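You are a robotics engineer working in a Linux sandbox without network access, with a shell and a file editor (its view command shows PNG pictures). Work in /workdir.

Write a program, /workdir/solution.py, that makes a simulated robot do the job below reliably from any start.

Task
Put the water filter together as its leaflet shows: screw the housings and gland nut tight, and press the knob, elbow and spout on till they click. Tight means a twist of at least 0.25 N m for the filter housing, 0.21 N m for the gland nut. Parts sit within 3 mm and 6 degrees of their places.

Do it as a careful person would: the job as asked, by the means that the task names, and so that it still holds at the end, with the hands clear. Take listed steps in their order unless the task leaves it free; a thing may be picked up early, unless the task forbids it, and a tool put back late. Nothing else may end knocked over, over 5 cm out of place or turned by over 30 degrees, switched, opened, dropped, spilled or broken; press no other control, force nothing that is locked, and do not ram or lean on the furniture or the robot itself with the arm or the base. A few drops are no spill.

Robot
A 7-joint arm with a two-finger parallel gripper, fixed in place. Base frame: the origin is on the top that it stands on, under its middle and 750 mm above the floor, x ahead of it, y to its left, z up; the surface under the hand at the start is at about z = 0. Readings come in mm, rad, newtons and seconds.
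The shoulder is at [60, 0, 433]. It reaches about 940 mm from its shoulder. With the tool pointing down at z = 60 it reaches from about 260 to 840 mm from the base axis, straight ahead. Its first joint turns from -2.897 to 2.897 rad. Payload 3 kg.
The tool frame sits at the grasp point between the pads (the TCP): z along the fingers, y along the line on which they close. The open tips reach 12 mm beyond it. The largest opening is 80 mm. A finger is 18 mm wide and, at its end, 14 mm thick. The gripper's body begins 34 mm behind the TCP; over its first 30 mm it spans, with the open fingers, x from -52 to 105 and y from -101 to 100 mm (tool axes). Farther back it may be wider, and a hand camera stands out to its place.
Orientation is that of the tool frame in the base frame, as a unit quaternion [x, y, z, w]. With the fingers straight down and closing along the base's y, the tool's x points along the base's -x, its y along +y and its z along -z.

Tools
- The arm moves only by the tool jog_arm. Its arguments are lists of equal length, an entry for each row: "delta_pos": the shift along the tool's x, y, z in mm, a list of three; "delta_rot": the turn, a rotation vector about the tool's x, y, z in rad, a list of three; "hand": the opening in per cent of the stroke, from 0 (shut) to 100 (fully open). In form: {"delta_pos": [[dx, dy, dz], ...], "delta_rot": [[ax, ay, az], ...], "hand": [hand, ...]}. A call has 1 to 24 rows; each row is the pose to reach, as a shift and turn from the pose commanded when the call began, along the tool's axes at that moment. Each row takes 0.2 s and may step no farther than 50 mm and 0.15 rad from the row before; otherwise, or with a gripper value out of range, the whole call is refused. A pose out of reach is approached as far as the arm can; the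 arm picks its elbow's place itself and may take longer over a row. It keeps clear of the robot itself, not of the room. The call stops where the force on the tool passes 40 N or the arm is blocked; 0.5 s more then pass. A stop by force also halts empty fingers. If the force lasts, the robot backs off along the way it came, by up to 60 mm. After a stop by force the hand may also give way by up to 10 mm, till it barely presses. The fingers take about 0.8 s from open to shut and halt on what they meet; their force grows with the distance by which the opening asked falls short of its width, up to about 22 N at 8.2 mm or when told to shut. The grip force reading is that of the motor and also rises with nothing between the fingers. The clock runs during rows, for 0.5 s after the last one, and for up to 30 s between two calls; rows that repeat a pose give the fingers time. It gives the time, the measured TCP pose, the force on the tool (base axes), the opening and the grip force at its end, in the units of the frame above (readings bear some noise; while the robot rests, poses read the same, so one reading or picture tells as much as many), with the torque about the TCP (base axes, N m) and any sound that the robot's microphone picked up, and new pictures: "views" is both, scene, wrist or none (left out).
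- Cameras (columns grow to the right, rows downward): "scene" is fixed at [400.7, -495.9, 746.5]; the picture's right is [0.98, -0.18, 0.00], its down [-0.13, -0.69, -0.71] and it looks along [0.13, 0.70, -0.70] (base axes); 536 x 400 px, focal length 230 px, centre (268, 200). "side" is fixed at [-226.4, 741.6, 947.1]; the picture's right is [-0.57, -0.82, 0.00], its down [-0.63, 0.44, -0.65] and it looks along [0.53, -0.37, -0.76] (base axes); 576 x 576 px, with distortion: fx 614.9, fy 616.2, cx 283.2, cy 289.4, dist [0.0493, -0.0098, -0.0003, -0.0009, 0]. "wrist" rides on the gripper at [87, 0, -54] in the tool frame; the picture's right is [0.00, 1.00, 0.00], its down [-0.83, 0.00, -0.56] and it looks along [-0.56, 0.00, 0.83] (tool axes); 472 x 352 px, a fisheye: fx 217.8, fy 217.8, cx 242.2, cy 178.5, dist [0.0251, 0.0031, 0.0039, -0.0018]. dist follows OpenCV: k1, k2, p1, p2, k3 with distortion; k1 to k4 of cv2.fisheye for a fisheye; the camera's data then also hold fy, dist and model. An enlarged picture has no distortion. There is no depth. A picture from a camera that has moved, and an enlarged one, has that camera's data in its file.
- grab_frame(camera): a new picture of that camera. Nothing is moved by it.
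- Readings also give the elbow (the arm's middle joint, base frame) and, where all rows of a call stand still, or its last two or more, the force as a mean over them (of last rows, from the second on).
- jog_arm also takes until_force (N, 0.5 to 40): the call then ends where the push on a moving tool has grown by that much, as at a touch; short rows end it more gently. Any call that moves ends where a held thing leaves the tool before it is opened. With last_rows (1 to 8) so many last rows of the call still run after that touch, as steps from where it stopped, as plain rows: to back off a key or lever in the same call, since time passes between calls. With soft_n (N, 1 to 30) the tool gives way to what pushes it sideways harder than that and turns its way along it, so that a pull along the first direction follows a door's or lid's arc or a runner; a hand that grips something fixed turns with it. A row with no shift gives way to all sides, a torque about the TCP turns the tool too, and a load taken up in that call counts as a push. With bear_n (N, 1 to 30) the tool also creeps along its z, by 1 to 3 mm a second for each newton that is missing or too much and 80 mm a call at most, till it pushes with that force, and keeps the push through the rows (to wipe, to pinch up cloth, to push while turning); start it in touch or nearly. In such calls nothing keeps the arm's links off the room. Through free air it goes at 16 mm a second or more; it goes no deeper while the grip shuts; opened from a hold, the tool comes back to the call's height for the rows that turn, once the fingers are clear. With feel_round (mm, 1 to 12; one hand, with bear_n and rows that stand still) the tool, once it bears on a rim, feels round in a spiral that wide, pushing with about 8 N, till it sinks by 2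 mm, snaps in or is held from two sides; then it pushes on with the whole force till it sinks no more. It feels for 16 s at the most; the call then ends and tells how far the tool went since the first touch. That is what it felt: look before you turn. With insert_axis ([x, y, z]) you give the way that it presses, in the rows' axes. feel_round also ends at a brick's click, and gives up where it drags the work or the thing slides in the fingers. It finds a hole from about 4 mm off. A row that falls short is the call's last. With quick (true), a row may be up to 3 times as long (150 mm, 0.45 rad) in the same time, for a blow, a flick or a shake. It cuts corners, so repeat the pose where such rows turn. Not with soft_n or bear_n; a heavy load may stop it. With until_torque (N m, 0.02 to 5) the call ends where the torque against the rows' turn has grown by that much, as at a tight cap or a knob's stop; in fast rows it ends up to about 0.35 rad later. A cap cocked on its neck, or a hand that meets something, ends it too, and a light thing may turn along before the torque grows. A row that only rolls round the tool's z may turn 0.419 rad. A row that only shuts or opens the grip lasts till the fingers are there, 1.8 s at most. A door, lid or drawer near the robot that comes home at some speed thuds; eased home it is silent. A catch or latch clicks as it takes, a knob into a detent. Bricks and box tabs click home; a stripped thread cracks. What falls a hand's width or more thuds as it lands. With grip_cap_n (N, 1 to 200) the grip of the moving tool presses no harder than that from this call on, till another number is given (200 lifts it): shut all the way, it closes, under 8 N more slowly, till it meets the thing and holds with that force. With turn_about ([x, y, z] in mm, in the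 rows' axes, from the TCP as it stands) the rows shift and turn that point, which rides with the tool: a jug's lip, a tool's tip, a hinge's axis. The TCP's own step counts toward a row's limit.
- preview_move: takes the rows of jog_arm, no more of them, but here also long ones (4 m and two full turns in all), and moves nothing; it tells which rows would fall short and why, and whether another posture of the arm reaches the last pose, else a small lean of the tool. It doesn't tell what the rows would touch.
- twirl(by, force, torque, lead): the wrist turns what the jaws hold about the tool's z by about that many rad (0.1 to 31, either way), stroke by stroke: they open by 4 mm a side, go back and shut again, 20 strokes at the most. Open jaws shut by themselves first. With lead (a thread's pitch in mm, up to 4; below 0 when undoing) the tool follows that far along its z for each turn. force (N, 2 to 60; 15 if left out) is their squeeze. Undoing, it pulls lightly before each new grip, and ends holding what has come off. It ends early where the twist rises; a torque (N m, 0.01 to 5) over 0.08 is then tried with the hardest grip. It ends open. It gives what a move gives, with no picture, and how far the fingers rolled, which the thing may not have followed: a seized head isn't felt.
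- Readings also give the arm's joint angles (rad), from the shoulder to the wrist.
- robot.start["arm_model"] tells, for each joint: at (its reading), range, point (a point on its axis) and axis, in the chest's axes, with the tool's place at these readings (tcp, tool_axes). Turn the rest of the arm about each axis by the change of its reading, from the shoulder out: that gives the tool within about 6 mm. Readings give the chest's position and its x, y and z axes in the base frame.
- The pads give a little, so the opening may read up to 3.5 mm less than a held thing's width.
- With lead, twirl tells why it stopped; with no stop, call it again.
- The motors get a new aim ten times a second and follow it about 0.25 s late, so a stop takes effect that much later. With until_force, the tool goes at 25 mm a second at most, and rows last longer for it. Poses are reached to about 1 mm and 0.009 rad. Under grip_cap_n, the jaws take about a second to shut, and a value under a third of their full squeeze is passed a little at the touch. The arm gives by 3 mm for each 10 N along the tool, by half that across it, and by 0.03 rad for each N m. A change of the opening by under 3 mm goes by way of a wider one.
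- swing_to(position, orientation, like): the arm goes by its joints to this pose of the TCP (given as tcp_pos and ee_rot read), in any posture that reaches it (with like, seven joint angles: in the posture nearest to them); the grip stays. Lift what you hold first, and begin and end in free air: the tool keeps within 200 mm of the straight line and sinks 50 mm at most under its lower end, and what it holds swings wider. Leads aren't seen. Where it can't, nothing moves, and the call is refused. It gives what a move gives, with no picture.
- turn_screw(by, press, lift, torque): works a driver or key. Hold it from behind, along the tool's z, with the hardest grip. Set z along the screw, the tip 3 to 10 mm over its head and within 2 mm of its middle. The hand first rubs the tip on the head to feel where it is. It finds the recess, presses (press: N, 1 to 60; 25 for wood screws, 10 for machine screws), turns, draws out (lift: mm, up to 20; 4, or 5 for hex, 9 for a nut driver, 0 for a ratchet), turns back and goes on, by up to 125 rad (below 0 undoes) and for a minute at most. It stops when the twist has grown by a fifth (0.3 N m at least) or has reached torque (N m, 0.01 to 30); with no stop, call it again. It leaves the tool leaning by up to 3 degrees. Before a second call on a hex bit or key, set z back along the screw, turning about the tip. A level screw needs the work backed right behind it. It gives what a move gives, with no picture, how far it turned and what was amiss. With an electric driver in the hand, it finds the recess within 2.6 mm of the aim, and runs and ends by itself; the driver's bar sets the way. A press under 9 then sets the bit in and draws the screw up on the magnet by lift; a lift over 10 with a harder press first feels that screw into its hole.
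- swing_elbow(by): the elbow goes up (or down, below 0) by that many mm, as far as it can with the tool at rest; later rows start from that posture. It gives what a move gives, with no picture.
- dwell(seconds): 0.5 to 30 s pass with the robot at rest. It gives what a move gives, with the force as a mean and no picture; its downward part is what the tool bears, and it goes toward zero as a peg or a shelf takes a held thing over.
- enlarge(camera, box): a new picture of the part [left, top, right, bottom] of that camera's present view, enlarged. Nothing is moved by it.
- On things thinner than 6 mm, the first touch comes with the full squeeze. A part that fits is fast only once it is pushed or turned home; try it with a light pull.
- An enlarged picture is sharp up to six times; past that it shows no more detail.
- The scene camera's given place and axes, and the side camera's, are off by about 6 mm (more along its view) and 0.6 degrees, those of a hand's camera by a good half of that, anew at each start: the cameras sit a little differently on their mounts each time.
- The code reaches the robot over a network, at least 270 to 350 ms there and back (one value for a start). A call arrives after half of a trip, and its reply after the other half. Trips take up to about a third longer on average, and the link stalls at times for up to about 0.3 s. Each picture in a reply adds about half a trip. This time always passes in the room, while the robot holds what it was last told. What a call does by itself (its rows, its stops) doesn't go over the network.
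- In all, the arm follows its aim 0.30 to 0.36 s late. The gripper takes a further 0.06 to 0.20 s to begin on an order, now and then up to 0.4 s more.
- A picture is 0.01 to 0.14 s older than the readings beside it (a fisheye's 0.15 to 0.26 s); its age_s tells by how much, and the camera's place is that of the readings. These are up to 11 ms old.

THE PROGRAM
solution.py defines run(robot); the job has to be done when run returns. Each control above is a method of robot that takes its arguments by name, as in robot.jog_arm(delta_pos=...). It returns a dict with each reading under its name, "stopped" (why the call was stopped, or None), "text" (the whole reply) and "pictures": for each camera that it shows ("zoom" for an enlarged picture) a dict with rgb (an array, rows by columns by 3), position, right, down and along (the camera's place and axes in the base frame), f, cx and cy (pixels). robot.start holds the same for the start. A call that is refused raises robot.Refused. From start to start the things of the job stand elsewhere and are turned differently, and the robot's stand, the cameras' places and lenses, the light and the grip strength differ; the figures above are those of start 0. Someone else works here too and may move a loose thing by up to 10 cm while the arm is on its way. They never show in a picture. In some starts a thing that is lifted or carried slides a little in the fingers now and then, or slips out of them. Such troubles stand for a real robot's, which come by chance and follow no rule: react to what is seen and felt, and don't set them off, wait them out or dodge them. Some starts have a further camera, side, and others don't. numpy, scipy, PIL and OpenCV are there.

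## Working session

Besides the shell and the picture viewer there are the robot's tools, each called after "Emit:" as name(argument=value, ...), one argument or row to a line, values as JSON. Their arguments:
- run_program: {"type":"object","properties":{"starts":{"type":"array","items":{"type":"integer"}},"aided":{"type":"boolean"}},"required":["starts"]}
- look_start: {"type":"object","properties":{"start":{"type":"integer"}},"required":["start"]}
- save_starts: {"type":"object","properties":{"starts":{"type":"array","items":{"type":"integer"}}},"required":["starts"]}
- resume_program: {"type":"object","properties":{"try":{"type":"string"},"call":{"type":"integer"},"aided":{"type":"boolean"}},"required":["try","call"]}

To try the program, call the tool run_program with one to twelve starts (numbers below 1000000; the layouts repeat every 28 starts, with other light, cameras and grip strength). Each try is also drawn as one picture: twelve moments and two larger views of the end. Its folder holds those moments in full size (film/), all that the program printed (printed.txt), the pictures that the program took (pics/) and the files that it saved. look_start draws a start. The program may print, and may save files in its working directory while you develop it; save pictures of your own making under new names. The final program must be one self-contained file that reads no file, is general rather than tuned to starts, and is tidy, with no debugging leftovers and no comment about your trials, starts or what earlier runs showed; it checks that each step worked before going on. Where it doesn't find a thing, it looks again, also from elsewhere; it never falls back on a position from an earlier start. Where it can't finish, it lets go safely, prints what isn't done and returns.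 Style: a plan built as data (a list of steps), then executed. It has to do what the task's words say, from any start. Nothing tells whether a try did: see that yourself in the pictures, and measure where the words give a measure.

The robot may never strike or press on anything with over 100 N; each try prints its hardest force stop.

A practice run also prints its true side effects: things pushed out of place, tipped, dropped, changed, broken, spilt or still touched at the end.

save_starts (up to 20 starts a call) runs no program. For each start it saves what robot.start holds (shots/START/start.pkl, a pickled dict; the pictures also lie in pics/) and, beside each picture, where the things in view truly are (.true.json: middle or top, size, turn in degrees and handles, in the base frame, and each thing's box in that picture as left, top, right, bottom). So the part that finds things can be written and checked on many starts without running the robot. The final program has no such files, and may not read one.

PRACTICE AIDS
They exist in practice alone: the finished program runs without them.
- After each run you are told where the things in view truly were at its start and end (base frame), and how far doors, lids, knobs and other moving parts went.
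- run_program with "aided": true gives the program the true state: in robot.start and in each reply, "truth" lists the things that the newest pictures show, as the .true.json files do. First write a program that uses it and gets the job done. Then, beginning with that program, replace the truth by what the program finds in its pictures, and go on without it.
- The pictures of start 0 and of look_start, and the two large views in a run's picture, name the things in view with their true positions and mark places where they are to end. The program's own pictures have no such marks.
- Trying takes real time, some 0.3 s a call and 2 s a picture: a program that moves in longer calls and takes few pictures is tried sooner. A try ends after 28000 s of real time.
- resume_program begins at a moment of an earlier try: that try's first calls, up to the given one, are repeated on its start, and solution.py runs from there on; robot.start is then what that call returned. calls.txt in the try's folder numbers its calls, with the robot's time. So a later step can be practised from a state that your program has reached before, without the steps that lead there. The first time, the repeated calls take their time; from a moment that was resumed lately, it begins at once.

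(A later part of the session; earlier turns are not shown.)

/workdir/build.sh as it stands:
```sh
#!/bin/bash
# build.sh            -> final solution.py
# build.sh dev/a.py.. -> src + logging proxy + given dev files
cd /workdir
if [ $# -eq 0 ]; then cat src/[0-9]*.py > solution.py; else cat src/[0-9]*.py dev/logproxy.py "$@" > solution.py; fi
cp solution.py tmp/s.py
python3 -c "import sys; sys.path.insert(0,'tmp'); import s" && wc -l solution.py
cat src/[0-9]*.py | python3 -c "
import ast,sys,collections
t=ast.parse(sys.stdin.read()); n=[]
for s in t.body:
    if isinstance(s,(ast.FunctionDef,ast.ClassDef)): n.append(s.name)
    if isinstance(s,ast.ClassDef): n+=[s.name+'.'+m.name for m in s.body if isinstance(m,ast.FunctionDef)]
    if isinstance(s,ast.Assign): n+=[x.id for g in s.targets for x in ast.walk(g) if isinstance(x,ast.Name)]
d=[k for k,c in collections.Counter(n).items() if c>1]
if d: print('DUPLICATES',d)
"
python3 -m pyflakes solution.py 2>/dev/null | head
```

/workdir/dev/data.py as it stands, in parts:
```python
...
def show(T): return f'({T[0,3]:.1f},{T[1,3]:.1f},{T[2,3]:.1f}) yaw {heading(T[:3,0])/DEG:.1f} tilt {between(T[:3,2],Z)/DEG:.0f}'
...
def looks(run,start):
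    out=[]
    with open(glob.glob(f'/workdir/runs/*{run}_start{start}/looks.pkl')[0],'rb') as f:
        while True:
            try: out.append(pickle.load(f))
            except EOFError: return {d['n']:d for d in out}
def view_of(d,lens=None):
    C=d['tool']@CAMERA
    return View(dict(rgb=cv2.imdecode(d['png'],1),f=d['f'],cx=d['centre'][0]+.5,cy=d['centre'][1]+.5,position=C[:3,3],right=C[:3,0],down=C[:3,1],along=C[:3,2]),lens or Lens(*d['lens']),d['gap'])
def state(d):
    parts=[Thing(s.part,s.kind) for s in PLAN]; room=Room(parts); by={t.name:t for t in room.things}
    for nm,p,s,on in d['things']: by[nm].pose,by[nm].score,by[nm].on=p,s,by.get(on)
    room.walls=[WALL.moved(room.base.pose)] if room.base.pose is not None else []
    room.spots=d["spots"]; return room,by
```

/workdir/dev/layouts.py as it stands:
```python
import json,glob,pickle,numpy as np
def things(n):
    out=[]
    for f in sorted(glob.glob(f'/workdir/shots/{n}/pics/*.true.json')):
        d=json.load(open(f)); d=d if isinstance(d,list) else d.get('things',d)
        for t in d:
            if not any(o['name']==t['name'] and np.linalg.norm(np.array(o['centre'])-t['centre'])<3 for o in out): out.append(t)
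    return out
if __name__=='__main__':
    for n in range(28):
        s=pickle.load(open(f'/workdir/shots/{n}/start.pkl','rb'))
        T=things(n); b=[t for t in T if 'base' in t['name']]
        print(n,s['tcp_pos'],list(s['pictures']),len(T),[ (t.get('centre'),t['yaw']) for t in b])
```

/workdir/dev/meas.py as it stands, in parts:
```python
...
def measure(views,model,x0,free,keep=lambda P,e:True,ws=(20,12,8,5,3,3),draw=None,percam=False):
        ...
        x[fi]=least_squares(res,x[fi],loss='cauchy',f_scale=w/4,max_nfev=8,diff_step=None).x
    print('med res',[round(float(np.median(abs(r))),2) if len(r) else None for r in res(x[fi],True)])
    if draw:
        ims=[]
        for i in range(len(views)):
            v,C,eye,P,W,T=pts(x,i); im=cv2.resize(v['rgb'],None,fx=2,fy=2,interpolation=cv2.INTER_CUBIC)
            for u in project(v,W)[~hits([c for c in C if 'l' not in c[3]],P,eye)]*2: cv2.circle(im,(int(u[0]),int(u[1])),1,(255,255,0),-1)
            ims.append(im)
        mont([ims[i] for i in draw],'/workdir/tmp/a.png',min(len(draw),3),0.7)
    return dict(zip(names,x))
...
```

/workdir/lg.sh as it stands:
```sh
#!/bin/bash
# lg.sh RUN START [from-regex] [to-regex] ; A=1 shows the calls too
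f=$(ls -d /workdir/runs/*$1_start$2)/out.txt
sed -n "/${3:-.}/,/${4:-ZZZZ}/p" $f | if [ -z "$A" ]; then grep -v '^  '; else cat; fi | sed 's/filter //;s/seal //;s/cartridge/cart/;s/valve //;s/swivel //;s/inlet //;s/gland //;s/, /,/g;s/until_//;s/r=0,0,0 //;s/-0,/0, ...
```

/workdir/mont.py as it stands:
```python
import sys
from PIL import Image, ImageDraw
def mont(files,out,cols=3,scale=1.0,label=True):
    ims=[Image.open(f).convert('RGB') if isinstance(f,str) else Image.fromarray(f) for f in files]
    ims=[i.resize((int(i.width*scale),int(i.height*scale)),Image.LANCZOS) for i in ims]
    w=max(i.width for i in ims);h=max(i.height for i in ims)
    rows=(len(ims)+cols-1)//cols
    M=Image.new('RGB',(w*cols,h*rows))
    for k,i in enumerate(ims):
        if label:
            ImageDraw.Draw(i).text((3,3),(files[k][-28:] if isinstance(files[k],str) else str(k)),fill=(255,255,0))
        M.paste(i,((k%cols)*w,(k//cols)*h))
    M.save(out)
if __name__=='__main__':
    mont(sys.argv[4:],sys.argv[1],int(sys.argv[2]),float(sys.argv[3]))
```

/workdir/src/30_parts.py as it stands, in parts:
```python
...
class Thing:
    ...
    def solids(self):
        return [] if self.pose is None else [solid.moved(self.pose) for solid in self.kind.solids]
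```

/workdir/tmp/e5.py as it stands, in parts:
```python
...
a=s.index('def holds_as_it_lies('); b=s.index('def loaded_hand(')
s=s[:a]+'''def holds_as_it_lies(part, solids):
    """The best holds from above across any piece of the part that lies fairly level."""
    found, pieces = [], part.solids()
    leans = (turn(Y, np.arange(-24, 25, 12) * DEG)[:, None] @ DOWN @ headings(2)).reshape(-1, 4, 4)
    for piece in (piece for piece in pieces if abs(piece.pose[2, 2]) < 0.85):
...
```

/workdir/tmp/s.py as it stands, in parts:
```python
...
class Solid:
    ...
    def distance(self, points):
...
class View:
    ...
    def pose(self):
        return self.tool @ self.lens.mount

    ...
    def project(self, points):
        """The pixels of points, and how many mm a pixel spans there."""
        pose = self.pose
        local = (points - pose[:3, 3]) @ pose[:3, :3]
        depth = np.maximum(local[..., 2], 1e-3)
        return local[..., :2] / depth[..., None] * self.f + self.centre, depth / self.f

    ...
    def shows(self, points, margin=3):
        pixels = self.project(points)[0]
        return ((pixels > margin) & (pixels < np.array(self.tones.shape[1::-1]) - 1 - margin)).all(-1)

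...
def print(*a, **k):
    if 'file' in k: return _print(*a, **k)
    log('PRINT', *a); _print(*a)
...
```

```bash
cd /workdir && ./lg.sh 047 42 "STEP inlet" | head -90
```

```text
STEP elbow #549 t1514 cpu 59
LOCA #556 board  s0.41 by [-1.5  0.4] -0.85 riders 
SRCH #556 elbow True s0.77 (276.0,-217.9,18.0 y-89 t90.0) err [1.1,-0.1,-0.0] tilt 90 views 2 cpu 0.2
PREP elbow at (276.0,-217.9,18.0 y-89 t90.0) err [1.1,-0.1,-0.0] tilt 90 cost 60 lean 90 w40 to table cpu 8
CONF #562 elbow True s1.00 moved 0.4 (275.9,-217.5,18.0 y-89 t90.0) err [1.0,0.3,-0.0] tilt 90
CONF #565 elbow True s1.00 moved 0.2 (275.9,-217.3,18.0 y-89 t90.0) err [1.0,0.5,0.0] tilt 90
GRIP elbow True gap 39.1 of 40 force 43.8
SIGHT #571 elbow foot moved [0. 0. 0.] turned [0. 0. 0.] err [0.6,0.2,-0.2] tilt 89 (before err [0.6,0.2,-0.2] tilt 89) base moved [0. 0.] goal (208.1,-323.0,29.0 y-162 t90.0)
LOWER elbow True calls 2 d [ 0.6 -0.  -0.2] err [0.8,0.4,-0.2] tilt 89
LOCA #581 board  s0.44 by [ 2.2 -0.6] 0.65 riders 
SRCH #581 elbow True s0.76 (209.0,-323.9,29.0 y-163 t90.0) err [0.9,-0.5,-0.0] tilt 90 views 2 cpu 0.1
PREP elbow at (209.0,-323.9,29.0 y-163 t90.0) err [0.9,-0.5,-0.0] tilt 90 cost 37 lean 35 w33 to board cpu 13
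CONF #586 elbow True s1.00 moved 0.2 (208.9,-323.7,29.0 y-163 t90.0) err [0.8,-0.4,-0.0] tilt 90
CONF #589 elbow True s1.00 moved 0.1 (209.0,-323.9,29.0 y-163 t90.0) err [0.9,-0.5,-0.0] tilt 90
GRIP elbow True gap 32.0 of 33 force 44.2
LOCA #596 board  s0.42 by [-0.9 -2.3] 1.03 riders 
SIGHT #596 elbow foot moved [0. 0. 0.] turned [0. 0. 0.] err [0.2,-0.2,1.5] tilt 0 (before err [0.2,-0.2,1.5] tilt 0) base moved [0. 0.] goal (379.4,-215.7,10.0 y148 t0.0)
LOWER elbow True calls 3 d [0.5 0.6 1.4] err [-0.2,0.4,1.4] tilt 0
LOCA #608 board  s0.64 by [-0.4  1. ] -0.45 riders 
SRCH #608 elbow True s0.74 (379.3,-215.3,10.0 y148 t0.0) err [0.1,-0.8,0.0] tilt 2 views 2 cpu 0.5
PREP elbow at (379.3,-215.3,10.0 y148 t0.0) err [0.1,-0.8,0.0] tilt 2 cost 15 lean 25 w16 to base cpu 1
CONF #614 elbow True s1.00 moved 0.0 (379.3,-215.2,10.0 y148 t0.0) err [0.1,-0.7,0.0] tilt 2
CONF #617 elbow True s1.00 moved 0.2 (379.5,-215.1,10.0 y148 t0.0) err [0.3,-0.6,0.0] tilt 2
GRIP elbow True gap 14.7 of 16 force 44.1
MOVED #622 elbow [454.0,-17.0,144.0] -> [437.0,137.0,8.0] tilt 90 tcp [372. 170. 140.]
PRINT elbow: the inlet elbow slipped out of the fingers
LOCA #631 base {'widely': True} s0.67 by [-0.7  1. ] 0.09 riders [-0.4,0.3,0.0] [-0.2,0.3,0.0] [-0.9,0.3,0.0]
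LOCA #637 board {'widely': True} s0.63 by [0.5 1.1] -0.36 riders 
SRCH #645 elbow False s0.00 (378.4,169.2,0.0 y21 t15.3) err [-56.2,35.3,13.4] tilt 90 views 2 cpu 0.2
SRCH #651 elbow False s0.00 (378.4,169.2,0.0 y21 t15.3) err [-56.2,35.3,13.4] tilt 90 views 2 cpu 0.4
SRCH #651 elbow False s0.00 (378.4,169.2,0.0 y21 t15.3) err [-56.2,35.3,13.4] tilt 90 views 2 cpu 0.4
SRCH #651 elbow False s0.00 (378.4,169.2,0.0 y21 t15.3) err [-56.2,35.3,13.4] tilt 90 views 2 cpu 0.4
SRCH #683 elbow True s0.46 (299.7,561.0,8.0 y71 t90.0) err [-153.5,438.4,0.0] tilt 90 views 20 cpu 1.1
SRCH #693 elbow False s0.00 (299.7,561.0,8.0 y71 t90.0) err [-153.5,438.4,0.0] tilt 90 views 2 cpu 1.4
SRCH #693 elbow True s0.44 (226.3,573.9,8.0 y84 t90.0) err [-229.7,447.4,-0.0] tilt 90 views 20 cpu 0.9
SRCH #701 elbow False s0.00 (226.3,573.9,8.0 y84 t90.0) err [-229.7,447.4,-0.0] tilt 90 views 2 cpu 1.7
SRCH #701 elbow True s0.44 (259.8,712.4,8.0 y63 t90.0) err [-155.5,574.0,0.0] tilt 90 views 20 cpu 1.0
SRCH #709 elbow False s0.00 (259.8,712.4,8.0 y63 t90.0) err [-155.5,574.0,0.0] tilt 90 views 2 cpu 1.0
SRCH #743 elbow True s0.50 (-20.4,-106.5,8.0 y95 t90.0) err [-438.3,-233.2,-0.0] tilt 90 views 22 cpu 1.1
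SRCH #752 elbow False s0.00 (-20.4,-106.5,8.0 y95 t90.0) err [-438.3,-233.2,-0.0] tilt 90 views 2 cpu 0.1
SRCH #752 elbow True s0.44 (187.8,807.9,8.0 y-7 t90.0) err [-238.4,689.8,-0.0] tilt 90 views 22 cpu 1.1
PRINT elbow: there is no clear way for the arm
LOCA #762 base {'widely': True} s0.66 by [ 0.3 -0.1] 0.12 riders [-0.3,0.2,0.0] [0.1,0.2,0.0] [-0.4,0.2,0.0]
LOCA #768 board {'widely': True} s0.63 by [ 0.1 -0.2] -0.02 riders 
SRCH #778 elbow True s0.43 (217.0,747.5,8.0 y-130 t90.0) err [-240.9,616.7,-0.0] tilt 90 views 2 cpu 1.7
SRCH #784 elbow False s0.00 (217.0,747.5,8.0 y-130 t90.0) err [-240.9,616.7,-0.0] tilt 90 views 2 cpu 1.9
SRCH #784 elbow False s0.00 (217.0,747.5,8.0 y-130 t90.0) err [-240.9,616.7,-0.0] tilt 90 views 2 cpu 1.8
SRCH #784 elbow False s0.00 (217.0,747.5,8.0 y-130 t90.0) err [-240.9,616.7,-0.0] tilt 90 views 2 cpu 1.7
SRCH #815 elbow True s0.50 (105.9,27.0,8.0 y-176 t90.0) err [-338.2,-130.5,-0.0] tilt 90 views 20 cpu 0.9
SRCH #822 elbow False s0.00 (105.9,27.0,8.0 y-176 t90.0) err [-338.2,-130.5,-0.0] tilt 90 views 2 cpu 0.1
SRCH #822 elbow True s0.45 (225.2,574.3,8.0 y84 t90.0) err [-230.8,447.9,0.0] tilt 90 views 20 cpu 0.9
SRCH #831 elbow True s0.45 (188.4,623.7,8.0 y-179 t90.0) err [-257.4,506.6,0.0] tilt 90 views 2 cpu 0.9
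SRCH #831 elbow True s0.44 (299.2,559.7,8.0 y67 t90.0) err [-152.9,438.3,0.0] tilt 90 views 20 cpu 0.9
SRCH #837 elbow True s0.54 (223.8,612.2,8.0 y175 t90.0) err [-223.5,456.1,-0.0] tilt 90 views 2 cpu 1.5
SRCH #871 elbow True s0.51 (-16.8,-107.4,8.0 y97 t90.0) err [-435.0,-233.4,0.0] tilt 90 views 22 cpu 1.1
SRCH #880 elbow False s0.00 (-16.8,-107.4,8.0 y97 t90.0) err [-435.0,-233.4,0.0] tilt 90 views 2 cpu 0.1
SRCH #880 elbow True s0.44 (300.6,698.5,8.0 y71 t90.0) err [-152.5,576.1,0.0] tilt 90 views 22 cpu 1.1
SRCH #891 elbow True s0.47 (290.5,791.9,8.0 y134 t90.0) err [-166.8,647.2,-0.0] tilt 90 views 2 cpu 1.5
SRCH #891 elbow False s0.00 (290.5,791.9,8.0 y134 t90.0) err [-166.8,647.2,-0.0] tilt 90 views 22 cpu 1.2
PREP elbow at (223.8,612.2,8.0 y175 t90.0) err [-223.5,456.1,-0.0] tilt 90 cost 33 lean 65 w33 to base cpu 16
CONF #930 elbow True s1.00 moved 1.6 (222.4,613.2,8.0 y175 t90.0) err [-224.8,457.0,0.0] tilt 90
SRCH #941 elbow False s0.00 (222.4,613.2,8.0 y175 t90.0) err [-224.8,457.0,0.0] tilt 90 views 2 cpu 1.8
SRCH #947 elbow False s0.00 (222.4,613.2,8.0 y175 t90.0) err [-224.8,457.0,0.0] tilt 90 views 2 cpu 2.1
SRCH #947 elbow False s0.00 (222.4,613.2,8.0 y175 t90.0) err [-224.8,457.0,0.0] tilt 90 views 2 cpu 2.2
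SRCH #947 elbow False s0.00 (222.4,613.2,8.0 y175 t90.0) err [-224.8,457.0,0.0] tilt 90 views 2 cpu 2.2
SRCH #978 elbow True s0.45 (299.2,560.0,8.0 y69 t90.0) err [-153.3,438.2,0.0] tilt 90 views 20 cpu 1.3
SRCH #989 elbow False s0.00 (299.2,560.0,8.0 y69 t90.0) err [-153.3,438.2,0.0] tilt 90 views 2 cpu 1.5
SRCH #989 elbow True s0.45 (259.6,712.6,8.0 y65 t90.0) err [-155.7,574.9,0.0] tilt 90 views 20 cpu 1.2
SRCH #996 elbow False s0.00 (259.6,712.6,8.0 y65 t90.0) err [-155.7,574.9,0.0] tilt 90 views 2 cpu 1.0
SRCH #996 elbow True s0.43 (187.2,808.8,8.0 y6 t90.0) err [-239.4,652.7,-0.0] tilt 90 views 20 cpu 1.4
SRCH #1004 elbow True s0.44 (220.0,738.0,8.0 y-136 t90.0) err [-237.0,609.4,0.0] tilt 90 views 2 cpu 1.2
SRCH #1038 elbow True s0.48 (-21.0,-106.7,8.0 y95 t90.0) err [-438.8,-233.6,-0.0] tilt 90 views 22 cpu 1.1
SRCH #1047 elbow False s0.00 (-21.0,-106.7,8.0 y95 t90.0) err [-438.8,-233.6,-0.0] tilt 90 views 2 cpu 0.5
SRCH #1047 elbow True s0.43 (187.8,806.1,8.0 y-6 t90.0) err [-238.6,688.1,-0.0] tilt 90 views 22 cpu 1.3
SRCH #1057 elbow True s0.43 (219.9,759.1,8.0 y-116 t90.0) err [-238.8,623.3,0.0] tilt 90 views 2 cpu 1.7
SRCH #1057 elbow False s0.00 (219.9,759.1,8.0 y-116 t90.0) err [-238.8,623.3,0.0] tilt 90 views 22 cpu 1.3
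PREP elbow at (220.0,738.0,8.0 y-136 t90.0) err [-237.0,609.4,0.0] tilt 90 cost 66 lean 90 w40 to table cpu 13
CONF #1097 elbow False s0.28 moved 0.0 (220.0,738.0,8.0 y-136 t90.0) err [-237.0,609.4,0.0] tilt 90
CRASH Traceback (most recent call last):
RuntimeError: dev: call budget

END t2471 cpu 224
FINAL ring [-17.8  -0.1  34. ] 0 39
FINAL white cart [-99.8   0.3  91. ] 0 285
FINAL ring [-99.8   0.3  34. ] 0 50
FINAL black cart [-17.8  -0.1  91. ] 0 33
FINAL ring [64.2  0.4 34. ] 0 319
FINAL orange cart [64.2 -0.6 91. ] 0 114
FINAL spindle [140. -27.  54.] 0 91
FINAL housing [64.2 -0.6 96. ] 0 209
```

View /workdir/runs/047_start42/film.png

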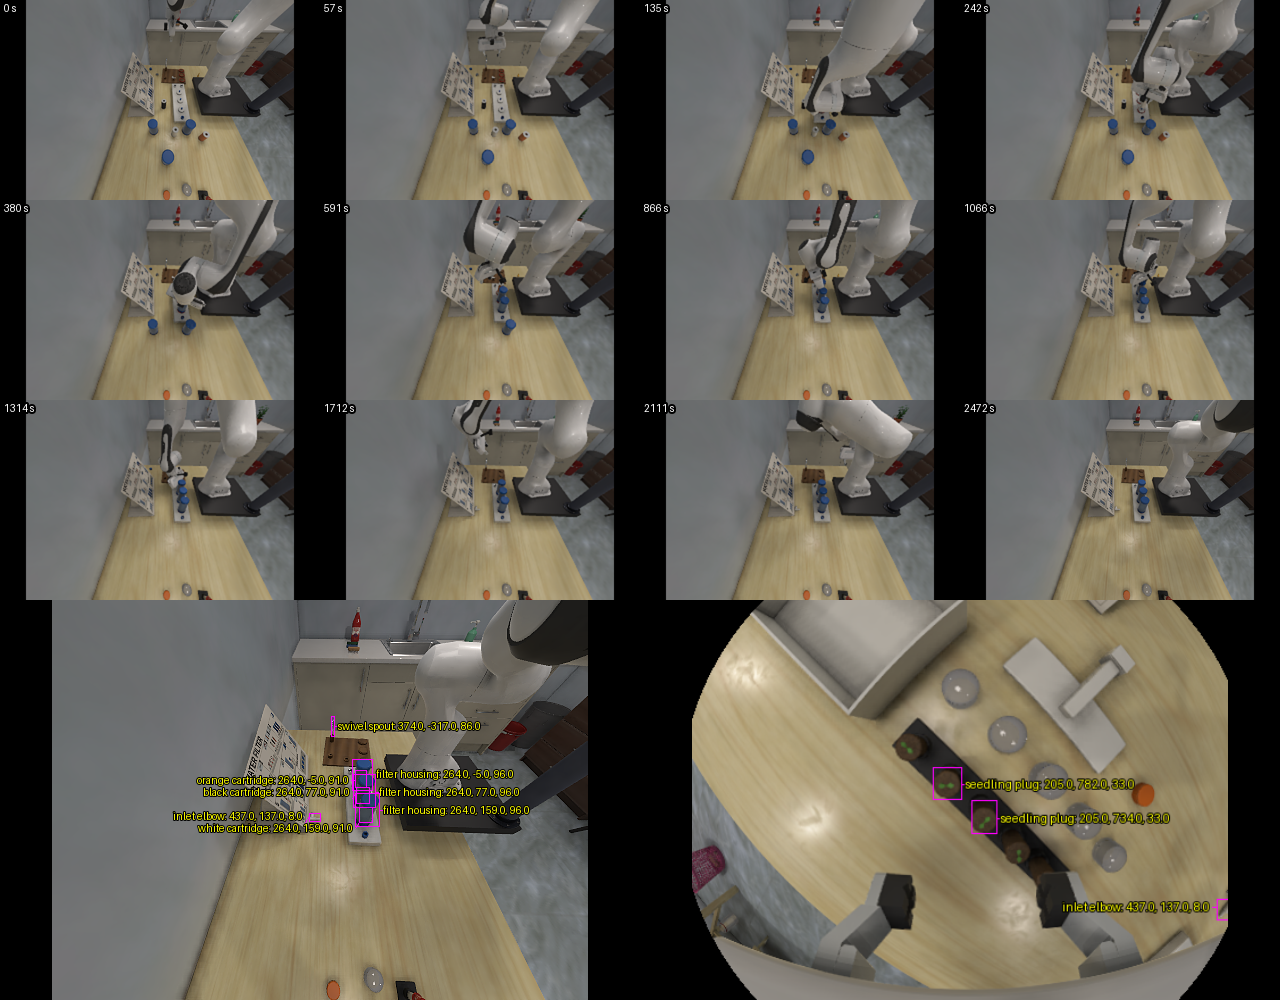

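```bash
cd /workdir && cat dev/data.py && cat src/47_room.py
```

```text
import sys,glob,pickle,json,time
sys.path[:0]=['/workdir/tmp','/workdir/dev','/workdir']
import numpy as np, cv2
from mont import mont
from layouts import things
np.set_printoptions(precision=2,suppress=True,linewidth=200)
def survey(n):
    return pickle.load(open(sorted(glob.glob(f'/workdir/runs/*_start{n}/survey.pkl'))[-1],'rb'))
from s import *
def views_of(d, tags=('inner','outer')):
    lens=Lens(CAMERA.copy(),np.ones(3,np.float32)); V=[]
    for v in d['views']:
        if v['tag'] in tags: w=View(v['pic'],lens,80); w.tag=v['tag']; V.append(w)
    return lens,V
def draw(view,items,others=[],scale=2,crop=None):
    im=cv2.resize(view.rgb,None,fx=scale,fy=scale,interpolation=cv2.INTER_CUBIC)
    for kind,pose in items:
        P=view.samples(kind.outline,pose)[0][view.visible(kind.outline,pose,others)]
        for u in (view.project(P)[0]+.5)*scale: im[int(u[1]):int(u[1])+2,int(u[0]):int(u[0])+2]=(255,0,255)
    if crop:
        u=((view.project(apply(items[0][1],items[0][0].middle))[0]+.5)*scale).astype(int); im=np.pad(im,((crop,crop),(crop,crop),(0,0))); u=np.clip(u,0,472*scale)
        im=im[u[1]:u[1]+2*crop,u[0]:u[0]+2*crop]
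    return im
def show(T): return f'({T[0,3]:.1f},{T[1,3]:.1f},{T[2,3]:.1f}) yaw {heading(T[:3,0])/DEG:.1f} tilt {between(T[:3,2],Z)/DEG:.0f}'
def kit():
    return [Thing('ring',RING) for _ in range(3)]+[Thing('housing',HOUSING) for _ in range(3)]+[Thing(c,cartridge(k)) for c,k in (('orange','orange'),('black','black'),('white','pale'))]+[Thing(n,k) for n,k in (('spout',SPOUT),('knob',KNOB),('spindle',SPINDLE),('elbow',ELBOW),('nut',NUT))]
def centre(th,pose):
    c={'elbow':(8.5,0,20),'spout':(32.4,0,76)}.get(th.name,th.kind.middle); return apply(pose,c)
def error(th,pose,known):
    if pose is None: return 999,None
    c=centre(th,pose); t=min((t for t in known if th.name in t['name']),key=lambda t:np.linalg.norm(c-t['centre'])); return np.linalg.norm(c-t['centre']),t
def residuals(kind,pairs,others=[]):
    """median outward offsets per solid and sort of edge; pairs=(view,pose)"""
    o=kind.outline; idx=np.concatenate([[k]*len(edge_samples(s)) for k,s in enumerate(kind.shape)]); R={}
    for v,pose in pairs:
        seen=v.visible(o,pose,others)
        if not seen.any(): continue
        P,N,_,border=v.samples(o,pose); off,st,px=v.edges(P[seen],N[seen],2.0)
        ax=np.array([kind.shape[k].pose[:3,2] for k in idx]); top=(o.second*ax).sum(-1)
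        for k,t,fl,b,x,s_ in zip(idx[seen],top[seen],o.flank[seen],border[seen],off,st):
            R.setdefault((int(k),'flank' if fl and not t else ('top' if t>0 else 'bot' if t<0 else 'side')+('' if b else '-in')),[]).append((x,s_))
    for k in sorted({k for k,_ in R}):
        s=kind.shape[k]; print(f'  {k} r{s.half[0]:.1f} z{s.pose[2,3]-s.half[2]:.1f}..{s.pose[2,3]+s.half[2]:.1f}',' | '.join(f'{w} n{len(v)} {np.median([a[0] for a in v]):+.2f}~{np.median(np.abs(np.array(v)[:,0]-np.median(np.array(v)[:,0]))):.2f} s{np.median([a[1] for a in v]):.2f}' for (kk,w),v in sorted(R.items()) if kk==k))
def load(path):
    d=pickle.load(open(path,'rb')); lens=Lens(*d['lens']); V=[]
    for p in d['pics']:
        C=p['tool']@CAMERA; V.append(View(dict(rgb=p['rgb'],f=p['f'],cx=p['centre'][0]+.5,cy=p['centre'][1]+.5,position=C[:3,3],right=C[:3,0],down=C[:3,1],along=C[:3,2]),lens,p['gap']))
    room=Room(kit())
    for th,(nm,p,s) in zip(room.things,d['things']): th.pose,th.score=p,s
    return d,lens,V,room
def looks(run,start):
    out=[]
    with open(glob.glob(f'/workdir/runs/*{run}_start{start}/looks.pkl')[0],'rb') as f:
        while True:
            try: out.append(pickle.load(f))
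            except EOFError: return {d['n']:d for d in out}
def view_of(d,lens=None):
    C=d['tool']@CAMERA
    return View(dict(rgb=cv2.imdecode(d['png'],1),f=d['f'],cx=d['centre'][0]+.5,cy=d['centre'][1]+.5,position=C[:3,3],right=C[:3,0],down=C[:3,1],along=C[:3,2]),lens or Lens(*d['lens']),d['gap'])
def state(d):
    parts=[Thing(s.part,s.kind) for s in PLAN]; room=Room(parts); by={t.name:t for t in room.things}
    for nm,p,s,on in d['things']: by[nm].pose,by[nm].score,by[nm].on=p,s,by.get(on)
    room.walls=[WALL.moved(room.base.pose)] if room.base.pose is not None else []
    room.spots=d["spots"]; return room,by


# ---------------------------------------------------------------- what is where

REACH = 900.0
LOST, LIKELY, SURE = 0.15, 0.42, 0.55
TILTS = [np.eye(4), *shift(0, 0, 4) @ turn(headings(6)[:, :3, 0], 25 * DEG)]


class Room:
    """The things of the job, each with the pose at which it was last seen."""

    def __init__(self, parts):
        self.base, self.board, self.leaflet = Thing("filter base", BASE), Thing("board", FULL_BOARD), Thing("leaflet", LEAFLET)
        self.parts = parts
        self.things = [self.base, self.board, self.leaflet] + parts
        self.walls = []
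        self.home = None      # where the base stood at first
        self.spots = []       # places on the table at which parts have stood

    def riders(self, carrier):
        return [part for part in self.parts if part.on is carrier]

    def move(self, thing, pose):
        for part in self.riders(thing):
            part.pose = pose @ inverse(thing.pose) @ part.pose
        thing.pose = pose

    def solids(self, *without):
        return [solid for thing in self.things if thing not in without for solid in thing.solids()]

    def in_sight(self, *without):
        """The solids that can hide something."""
        return STAND + self.solids(*without)

    def obstacles(self, *without):
        return [TABLE] + self.walls + self.solids(*without)

    def floors(self, thing):
        """The solids that the thing may rest on."""
        return [TABLE] + (self.base.solids() + self.board.solids() if thing in self.parts else [])

    def in_reach(self, point):
        return np.linalg.norm((point - SHOULDER)[:2]) < REACH and all(wall.distance(point) > 20 for wall in self.walls)

    def space(self, spots, part):
        """How far it is from places on the table to anything that stands up."""
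        return gaps(spots[:, None] + np.outer((20, 70), Z), 0, self.in_sight(part, self.board), 130).min(-1)

    def handiness(self, spots, part):
        """How well the hand can get at a part in these places."""
        return self.space(spots, part) - np.abs(np.linalg.norm((spots - SHOULDER)[:, :2], axis=-1) - 450) / 4

    def settle(self, thing, pose, views):
        """The best fit near a pose, as (score, pose); a part that is seen from two sides may also prove to be tilted."""
        kind, others = thing.kind, self.in_sight(thing)
        level = fit(kind, pose, views, others)
        fits, middle = [(score(kind, level, views, others), level)], apply(level, kind.middle)
        if thing in self.parts and sum(view.shows(middle) for view in views) > 1:
            for tilt in TILTS if len(views) == 2 and 0.25 < fits[0][0] < 0.75 else TILTS[:1]:
                tilted = fit(kind, shift(middle) @ tilt @ shift(-middle) @ level, views, others, ANY_WAY)
                tilted = fit(kind, tilted, views, others, ANY_WAY, 3)
                gap = clearance(apply(tilted[None], kind.balls[:, :3]), kind.balls[:, 3], self.floors(thing))[0]
                if -3 < gap < 4:
                    fits.append((score(kind, tilted, views, others) - 0.04, up(max(-gap, 0), tilted)))
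        return max(fits, key=lambda pair: pair[0])

    def locate(self, carrier, views, widely=False):
        """Set right the pose of the base or the board, going by it and by all that is on it."""
        riders = self.riders(carrier)
        kind = carrier.kind.loaded([(part.kind, inverse(carrier.pose) @ part.pose) for part in riders])
        others, starts = self.in_sight(carrier, *riders), [carrier.pose]

        def homed(pose):
            for _ in range(4):
                pose, before = fit(kind, pose, views, others, NEARBY), pose
                if apart(pose, before) < 2:
                    break
            return pose

        if widely:
            places = shift([(x, y, 0) for x in range(-100, 101, 10) for y in range(-100, 101, 10)])
            poses = (carrier.pose @ places[:, None] @ turn(Z, np.arange(-25, 26, 5) * DEG)).reshape(-1, 4, 4)
            scores = np.concatenate([rough_scores(kind, some, views) for some in np.array_split(poses, 100)])
            starts += [fit(kind, pose, views, others, reach=10) for pose in poses[np.argsort(-scores)[:5]]]
        fits = [fit(kind, homed(pose), views, others, NEARBY, 2.5) for pose in starts]
        scores = [score(kind, pose, views, others) - 0.08 * (k > 0) for k, pose in enumerate(fits)]
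        carrier.score = max(scores)
        self.move(carrier, fits[np.argmax(scores)])

    def free(self, thing, pose, decoys):
        """Whether the place is not another part's, the leaflet's or a decoy's."""
        middle = apply(pose, thing.kind.middle)
        rivals = [solid for other in self.parts if other is not thing for solid in other.solids()]
        return thing not in self.parts or (all(solid.distance(middle) > 0 for solid in rivals)
                                           and all(solid.distance(middle) > 8 for solid in self.leaflet.solids())
                                           and all(np.linalg.norm(middle - place) > 25 for place in decoys))

    def search(self, thing, views, within=None, decoys=()):
        """Put the thing at its most likely place in the pictures; tells whether there is one."""
        def best(poses):
            poses = [pose for pose in poses if self.free(thing, pose, decoys)][:8]
            poses += [pose @ thing.kind.end_for_end for pose in poses if thing.kind.symmetric and pose[2, 2] < 0.5]
            fits = [self.settle(thing, pose, views) for pose in poses]
            return max((pair for pair in fits if pair[0] > LIKELY and self.free(thing, pair[1], decoys)),
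                       key=lambda pair: pair[0], default=None)

        holders = [] if self.board.pose is None else [self.board.pose @ pose for pose in HOLDERS.get(thing.kind, [])]
        found = best(holders) or best([thing.pose] * (thing.pose is not None) + guesses(
            thing.kind, views, self.in_sight(thing), self.floors(thing), within or self.in_reach))
        if found and thing.kind in FACES:
            found = max(found, self.settle(thing, found[1] @ thing.kind.end_for_end, views),
                        key=lambda pair: pair[0] + score(FACES[thing.kind], pair[1], views, self.in_sight(thing), shade=1))
        thing.score = found[0] if found else 0.0
        if found:
            self.move(thing, found[1])
        return bool(found)

    def search_leaflet(self, views):
        places = shift([(u, v, 0) for u in range(-240, 241, 15) for v in range(200, 370, 12)])
        poses = (self.base.pose @ places[:, None] @ turn(Z, np.arange(-16, 17, 4) * DEG)).reshape(-1, 4, 4)
        views = [view for view in views if view.shows(apply(self.base.pose, (0, 220, 60)), -60)] or views
        scores = np.concatenate([rough_scores(LEAFLET, some, views) for some in np.array_split(poses, 24)])
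        self.leaflet.pose = fit(LEAFLET, fit(LEAFLET, poses[scores.argmax()], views, STAND, reach=14), views, STAND)
        self.walls = [WALL.moved(self.base.pose)]
```

```bash
cd /workdir && ./build.sh >/dev/null && cat tmp/mont.py 2>/dev/null | head -20; cat > tmp/t50.py <<'E'
import sys; sys.path[:0]=['/workdir/dev']
from data import *
L=looks('047',42); ns=[n for n in L if 620<n<690]; print(ns)
ims=[]
for n in ns:
    v=view_of(L[n]); 
    if v.shows(np.array([437,137,8.])):
        u=v.project(np.array([437,137,8.]))[0]; im=v.rgb.copy(); cv2.circle(im,tuple(int(a) for a in u),45,(255,0,255),1); cv2.putText(im,str(n),(5,20),0,.7,(255,0,0),2); ims.append(cv2.resize(im,(400,400)))
print(len(ims))
while len(ims)%4: ims.append(ims[0]*0)
cv2.imwrite('/workdir/tmp/a.png',np.vstack([np.hstack(ims[i:i+4]) for i in range(0,min(len(ims),12),4)])[...,::-1])
room,by=state(L[ns[3]]); print(show(room.leaflet.pose)); 
for s in room.leaflet.solids(): print(s.half, s.pose[:3,3], s.distance(np.array([437,137,8.])))
E
python3 tmp/t50.py; grep -n "LEAFLET" src/30_parts.py; sed -n '/^LEAFLET/,/^$/p' src/30_parts.py
```

```text
[628, 631, 634, 637, 641, 645, 648, 651, 655, 656, 658, 659, 661, 662, 664, 665, 667, 668, 670, 671, 673, 674, 676, 677, 679, 680, 682, 683, 689]
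10
(566.9,-9.3,0.0) yaw -85.7 tilt 0
[212.   31.  153.5] [572.76  -8.85 118.43] 21.93460462388913
[212.  97.   2.] [567.91  -9.22   2.  ] 22.87219830838968
174:LEAFLET_FACE = shift(0, -96, 0) @ turn(X, -30 * DEG)
175:LEAFLET = Kind([box((-212, 212), (-2, 60), (0, 307)).moved(LEAFLET_FACE), box((-212, 212), (-96, 98), (0, 4))],
176:               [box((-210, 210), (0, 3), (0, 305), "grey").moved(LEAFLET_FACE)], [], headings(1), symmetric=False)
LEAFLET_FACE = shift(0, -96, 0) @ turn(X, -30 * DEG)
LEAFLET = Kind([box((-212, 212), (-2, 60), (0, 307)).moved(LEAFLET_FACE), box((-212, 212), (-96, 98), (0, 4))],
               [box((-210, 210), (0, 3), (0, 305), "grey").moved(LEAFLET_FACE)], [], headings(1), symmetric=False)
TABLE = box((-2000, 2000), (-2000, 2000), (-100, 0))
WALL = box((-2000, 2000), (420, 600), (0, 2000))
```

```bash
cd /workdir && cat src/45_vision.py
```

```text
# ---------------------------------------------------------------- finding things in pictures

@dataclass
class Lens:
    """What all pictures of the hand camera share: its place on the tool and the tone of white."""
    mount: np.ndarray
    white: np.ndarray


class View:
    """An enlarged picture of the hand camera."""

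    def __init__(self, picture, lens, gap):
        self.rgb, self.f, self.centre = picture["rgb"], picture["f"], np.array([picture["cx"], picture["cy"]]) - 0.5
        given = shift(picture["position"])
        given[:3, :3] = Rotation.from_matrix(np.transpose([picture["right"], picture["down"], picture["along"]])).as_matrix()
        self.lens, self.tool = lens, given @ inverse(CAMERA)
        self.hand = [solid.moved(self.tool) for solid in hand_solids(gap)]
        self.develop()

    def develop(self):
        """Work out the tones: brightness, red over green and blue over green, as logarithms."""
        red, green, blue = cv2.split(np.log(cv2.GaussianBlur(self.rgb / self.lens.white, (0, 0), 0.8) + 8))
        brightness = (red + green + blue) / 3
        self.tones = cv2.merge([brightness - np.float32(np.percentile(brightness[::4, ::4], 75)), red - green, blue - green])

    @property
    def pose(self):
        return self.tool @ self.lens.mount

    @property
    def eye(self):
        return self.pose[:3, 3]

    def project(self, points):
        """The pixels of points, and how many mm a pixel spans there."""
        pose = self.pose
        local = (points - pose[:3, 3]) @ pose[:3, :3]
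        depth = np.maximum(local[..., 2], 1e-3)
        return local[..., :2] / depth[..., None] * self.f + self.centre, depth / self.f

    def meets(self, ray, heights):
        """Where a line of sight comes down to each of the heights."""
        return self.eye + ray * ((heights - self.eye[2]) / min(ray[2], -0.1))[..., None]

    def shows(self, points, margin=3):
        pixels = self.project(points)[0]
        return ((pixels > margin) & (pixels < np.array(self.tones.shape[1::-1]) - 1 - margin)).all(-1)

    def read(self, points):
        """The tones at points (..., n, 3)."""
        pixels = self.project(points)[0].astype(np.float32)
        tones = cv2.remap(self.tones, pixels.reshape(-1, *pixels.shape[-2:]), None, cv2.INTER_LINEAR,
                          borderMode=cv2.BORDER_REPLICATE)
        return tones.reshape(points.shape)

    def spots(self, mark):
        """Spots like the mark, as (strength, how well the surroundings suit, direction)."""
        small, around = (likeness(self.tones[::2, ::2], np.float32(COLOURS[name])) for name in (mark.colour, mark.around))
        size = mark.radius * self.f * max(-self.pose[2, 2], 0.5) / self.eye[2] / 2
        for contour in cv2.findContours(np.uint8(small > 0.3), cv2.RETR_LIST, cv2.CHAIN_APPROX_SIMPLE)[0]:
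            if 0 < cv2.contourArea(contour, True) < 8 * size ** 2:
                cv2.drawContours(small, [contour], 0, 1.0, -1)
        contrast = cv2.GaussianBlur(small, (0, 0), 0.6 * size) - cv2.GaussianBlur(small, (0, 0), 1.7 * size)
        peaks = (contrast > 0.06) & (contrast == cv2.dilate(contrast, np.ones((int(size) * 2 + 1,) * 2)))
        around = np.minimum(0.5 + cv2.blur(around, (int(size) * 4 + 15,) * 2), 1)
        return [(contrast[v, u], around[v, u], self.pose[:3, :3] @ [*((np.array([u, v]) * 2 - self.centre) / self.f), 1])
                for v, u in np.argwhere(peaks)]

    def samples(self, outline, poses):
        """An outline at poses (..., 4, 4), in the room's frame."""
        points, normals, facing, border = outline.seen_from(apply(inverse(poses), self.eye))
        return apply(poses, points), normals @ np.swapaxes(poses[..., :3, :3], -1, -2), facing, border

    def colour_match(self, outline, points, normals, border, depth):
        """For each sample: has the picture the right colour inside of it, and another one outside?"""
        inset = normals * np.minimum(outline.inset, depth)[:, None]
        inner, outer = (likeness(self.read(points + side * inset), outline.bounds) for side in (-1, 1))
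        return inner - 0.5 * outer * border

    def visible(self, outline, pose, others):
        points, _, facing, _ = self.samples(outline, pose)
        if not (facing & self.shows(points)).any():
            return facing & False
        own = hidden(apply(inverse(pose), points), apply(inverse(pose), self.eye), outline.solids)
        covered = hidden(points + 3 * unit(self.eye - points), self.eye, others + self.hand, -1.0)
        return facing & self.shows(points) & ~own & ~covered

    def edges(self, points, normals, reach):
        """For each sample the strongest edge near it: how far out along the normal, how strong, and a pixel's size."""
        pixel = self.project(points)[1]
        step, marks = np.maximum(reach / 10, 0.6 * pixel), np.arange(-14, 15)
        tones = self.read(points[:, None] + (step[:, None] * marks)[..., None] * normals[:, None]) * (0.4, 1, 1)
        slope = np.linalg.norm(tones[:, 4:] - tones[:, :-4] + 2 * (tones[:, 3:-1] - tones[:, 1:-3]), axis=-1) / 2
        peak = (slope[:, 1:-1] >= slope[:, :-2]) & (slope[:, 1:-1] >= slope[:, 2:])
        nearness = np.exp(-(step[:, None] * marks[3:-3] / np.maximum(reach, 2 * pixel[:, None])) ** 2)
        best = np.argmax(peak * np.sqrt(slope[:, 1:-1]) * nearness, axis=1)
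        before, at, after = (slope[np.arange(len(best)), best + k] for k in range(3))
        finer = np.clip(0.5 * (before - after) / np.minimum(before - 2 * at + after, -1e-6), -1, 1)
        return (marks[3:-3][best] + finer) * step, at, pixel


def rough_scores(kind, poses, views):
    """How well the colours in the pictures suit the thing at each of the poses."""
    outline, total, count = kind.outline, np.zeros(len(poses)), 8.0
    for view in views:
        points, normals, facing, border = view.samples(outline, poses)
        counted, shown = facing & outline.coloured, view.shows(points)
        total += (view.colour_match(outline, points, normals, border, 8) * counted * shown).sum(-1)
        count += (counted * np.where(shown, 1, 0.25)).sum(-1)
    return total / count


def score(kind, pose, views, others, ignore=np.zeros(3), shade=0.05):
    """How well edges and colours bear out the pose, from 0 to 1. Edges that face along `ignore` do not count,
    and the colours are taken to match by `shade` at least."""
    outline = kind.outline
    edged, counted = 0.0, (len(outline.points) // 16) * (1 - ignore @ ignore) + 3
    matched = [np.zeros(outline.coloured.sum() // 20 + 2)]
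    for view in views:
        seen = view.visible(outline, pose, others)
        if seen.any():
            points, normals, _, border = view.samples(outline, pose)
            offset, strength, pixel = view.edges(points[seen], normals[seen], 1.5)
            weight = 1 - (normals[seen] @ ignore) ** 2
            edged += weight @ (np.minimum(strength / 0.12, 1) * np.exp(-(offset / np.hypot(0.9, 1.2 * pixel)) ** 2))
            counted += weight.sum()
            matched.append(view.colour_match(outline, points, normals, border, 2.5)[seen & outline.coloured])
    return math.sqrt(edged / counted * max(np.concatenate(matched).mean(), shade))


ON_THE_LEVEL = (50, 50, 1e-3, 1e-5, 1e-5, 1)
NEARBY = (4, 4, 1e-3, 1e-5, 1e-5, 0.02)
IN_PLACE = (1, 1, 1e-3, 1e-5, 1e-5, 0.1)
ANY_WAY = (50, 50, 10, 0.4, 0.4, 1)
KNOWN_MOUNT = (1e-3,) * 3 + (1e-6,) * 3
SWELL = 0.3               # by how much an outline may look too wide or too narrow all round


def fit(kind, pose, views, others, slack=ON_THE_LEVEL, reach=6.0, axes=None, mount_slack=KNOWN_MOUNT):
    """Move a pose till the outline lies on the pictures' edges. `slack` tells how far it may shift
    along and turn about the `axes`; with `mount_slack` the camera's mount is set right as well."""
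    start, seen = pose, [(view, view.visible(kind.outline, pose, others)) for view in views]
    seen = [(view, mask) for view, mask in seen if mask.sum() > 4]
    axes = shift(apply(pose, kind.middle)) if axes is None else axes
    prior, moved, R = np.diag(1 / np.square([*slack, *mount_slack, SWELL])), np.zeros(13), axes[:3, :3]
    for span in np.geomspace(reach, 1.0, 6) if seen else ():
        pivot, rows = apply(axes, moved[:3]), []
        for view, mask in seen:
            points, normals = (column[mask] for column in view.samples(kind.outline, pose)[:2])
            offset, strength, pixel = view.edges(points, normals, span)
            camera = view.pose[:3, :3]
            rows.append(np.column_stack([
                normals @ R, np.cross(points - pivot, normals) @ R, -normals @ camera, -np.cross(points - view.eye, normals) @ camera,
                np.ones(len(points)), offset, np.minimum(strength / 0.15, 1), pixel]))
        rows = np.concatenate(rows)
        J, (offset, strength, pixel), step = rows[:, :13], rows[:, 13:].T, np.zeros(13)
        for spread in (1.0, 0.6, 0.4):
            outlier = (offset - J @ step) / np.hypot(spread * span, 0.7 * pixel)
            weight = strength / (1 + outlier ** 2) ** 2 / (0.6 ** 2 + (2 * pixel) ** 2)
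            step = np.linalg.solve(J.T * weight @ J + prior, J.T * weight @ offset - prior @ moved)
        moved[:12] += step[:12]
        pose = shift(R @ step[:3]) @ about(pivot, turn(R @ step[3:6])) @ pose
        views[0].lens.mount = views[0].lens.mount @ shift(step[6:9]) @ turn(step[9:12])
    return shift(pose[:3, 3] - start[:3, 3]) @ about(start[:3, 3], aligning(start[:3, 2], pose[:3, 2])) @ start if kind.symmetric else pose


def sightings(mark, height, views, others, within):
    """The clearest spots like the mark that no other thing accounts for, as (view, direction, weight)."""
    spots = [(*spot, view) for view in views for spot in view.spots(mark)]
    found, places, others = [], [], [solid for solid in others if may_pass_for(solid.colour, mark.colour)]
    for _, weight, ray, view in sorted(spots, key=lambda spot: -spot[0] * spot[1] ** 2):
        place, above = view.meets(ray, np.array([height, height + 10]))
        if len(found) < 24 and within(place) and all(np.linalg.norm(place - other) > 0.4 * mark.radius for other in places):
            places.append(place)
            if not hidden(above, view.eye, others + view.hand, -2.0):
                found.append((view, ray, weight))
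    return found


def guesses(kind, views, others, floors, within):
    """Rough poses of the thing, best first; at each place one for every side that it may rest on."""
    found, centres, radii = [], kind.balls[:, :3], kind.balls[:, 3]
    for mark in kind.marks:
        offsets, rests = apply(kind.rests, mark.points).reshape(-1, 3), np.repeat(kind.rests, len(mark.points), axis=0)
        for view, ray, weight in sightings(mark, offsets[:, 2].max(), views, others, within):
            place = view.meets(ray, np.array(offsets[:, 2].mean()))
            levels = {solid.pose[2, 3] + solid.half[2] for solid in floors if solid.distance(place * (1, 1, 0)) < 40}
            poses = np.concatenate([shift(view.meets(ray, offsets[:, 2] + level) - offsets) @ rests for level in levels])
            poses = poses[np.abs(clearance(apply(poses, centres), radii, floors) + 2) < 6]
            showing = [view] + [other for other in views if other is not view and other.shows(place, 10)]
            for some in (poses[poses[:, 2, 2] > 0.5], poses[poses[:, 2, 2] < 0.5]):
                if len(some):
                    some = some[np.argsort(-rough_scores(kind, some, showing[:2]))[:3]]
                    some = (shift(NUDGES * min(0.3 * mark.radius, 4))[:, None] @ some).reshape(-1, 4, 4)
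                    scores = rough_scores(kind, some, showing)
                    found.append((weight * scores.max(), some[scores.argmax()]))
    distinct = []
    for _, pose in sorted(found, key=lambda pair: -pair[0]):
        if all(np.linalg.norm(apply(pose, kind.middle) - apply(other, kind.middle)) > 12 or pose[:3, 2] @ other[:3, 2] < 0.7
               for other in distinct):
            distinct.append(pose)
    return distinct


NUDGES = np.array([(x, y, 0) for x in (-1, 0, 1) for y in (-1, 0, 1)])
```

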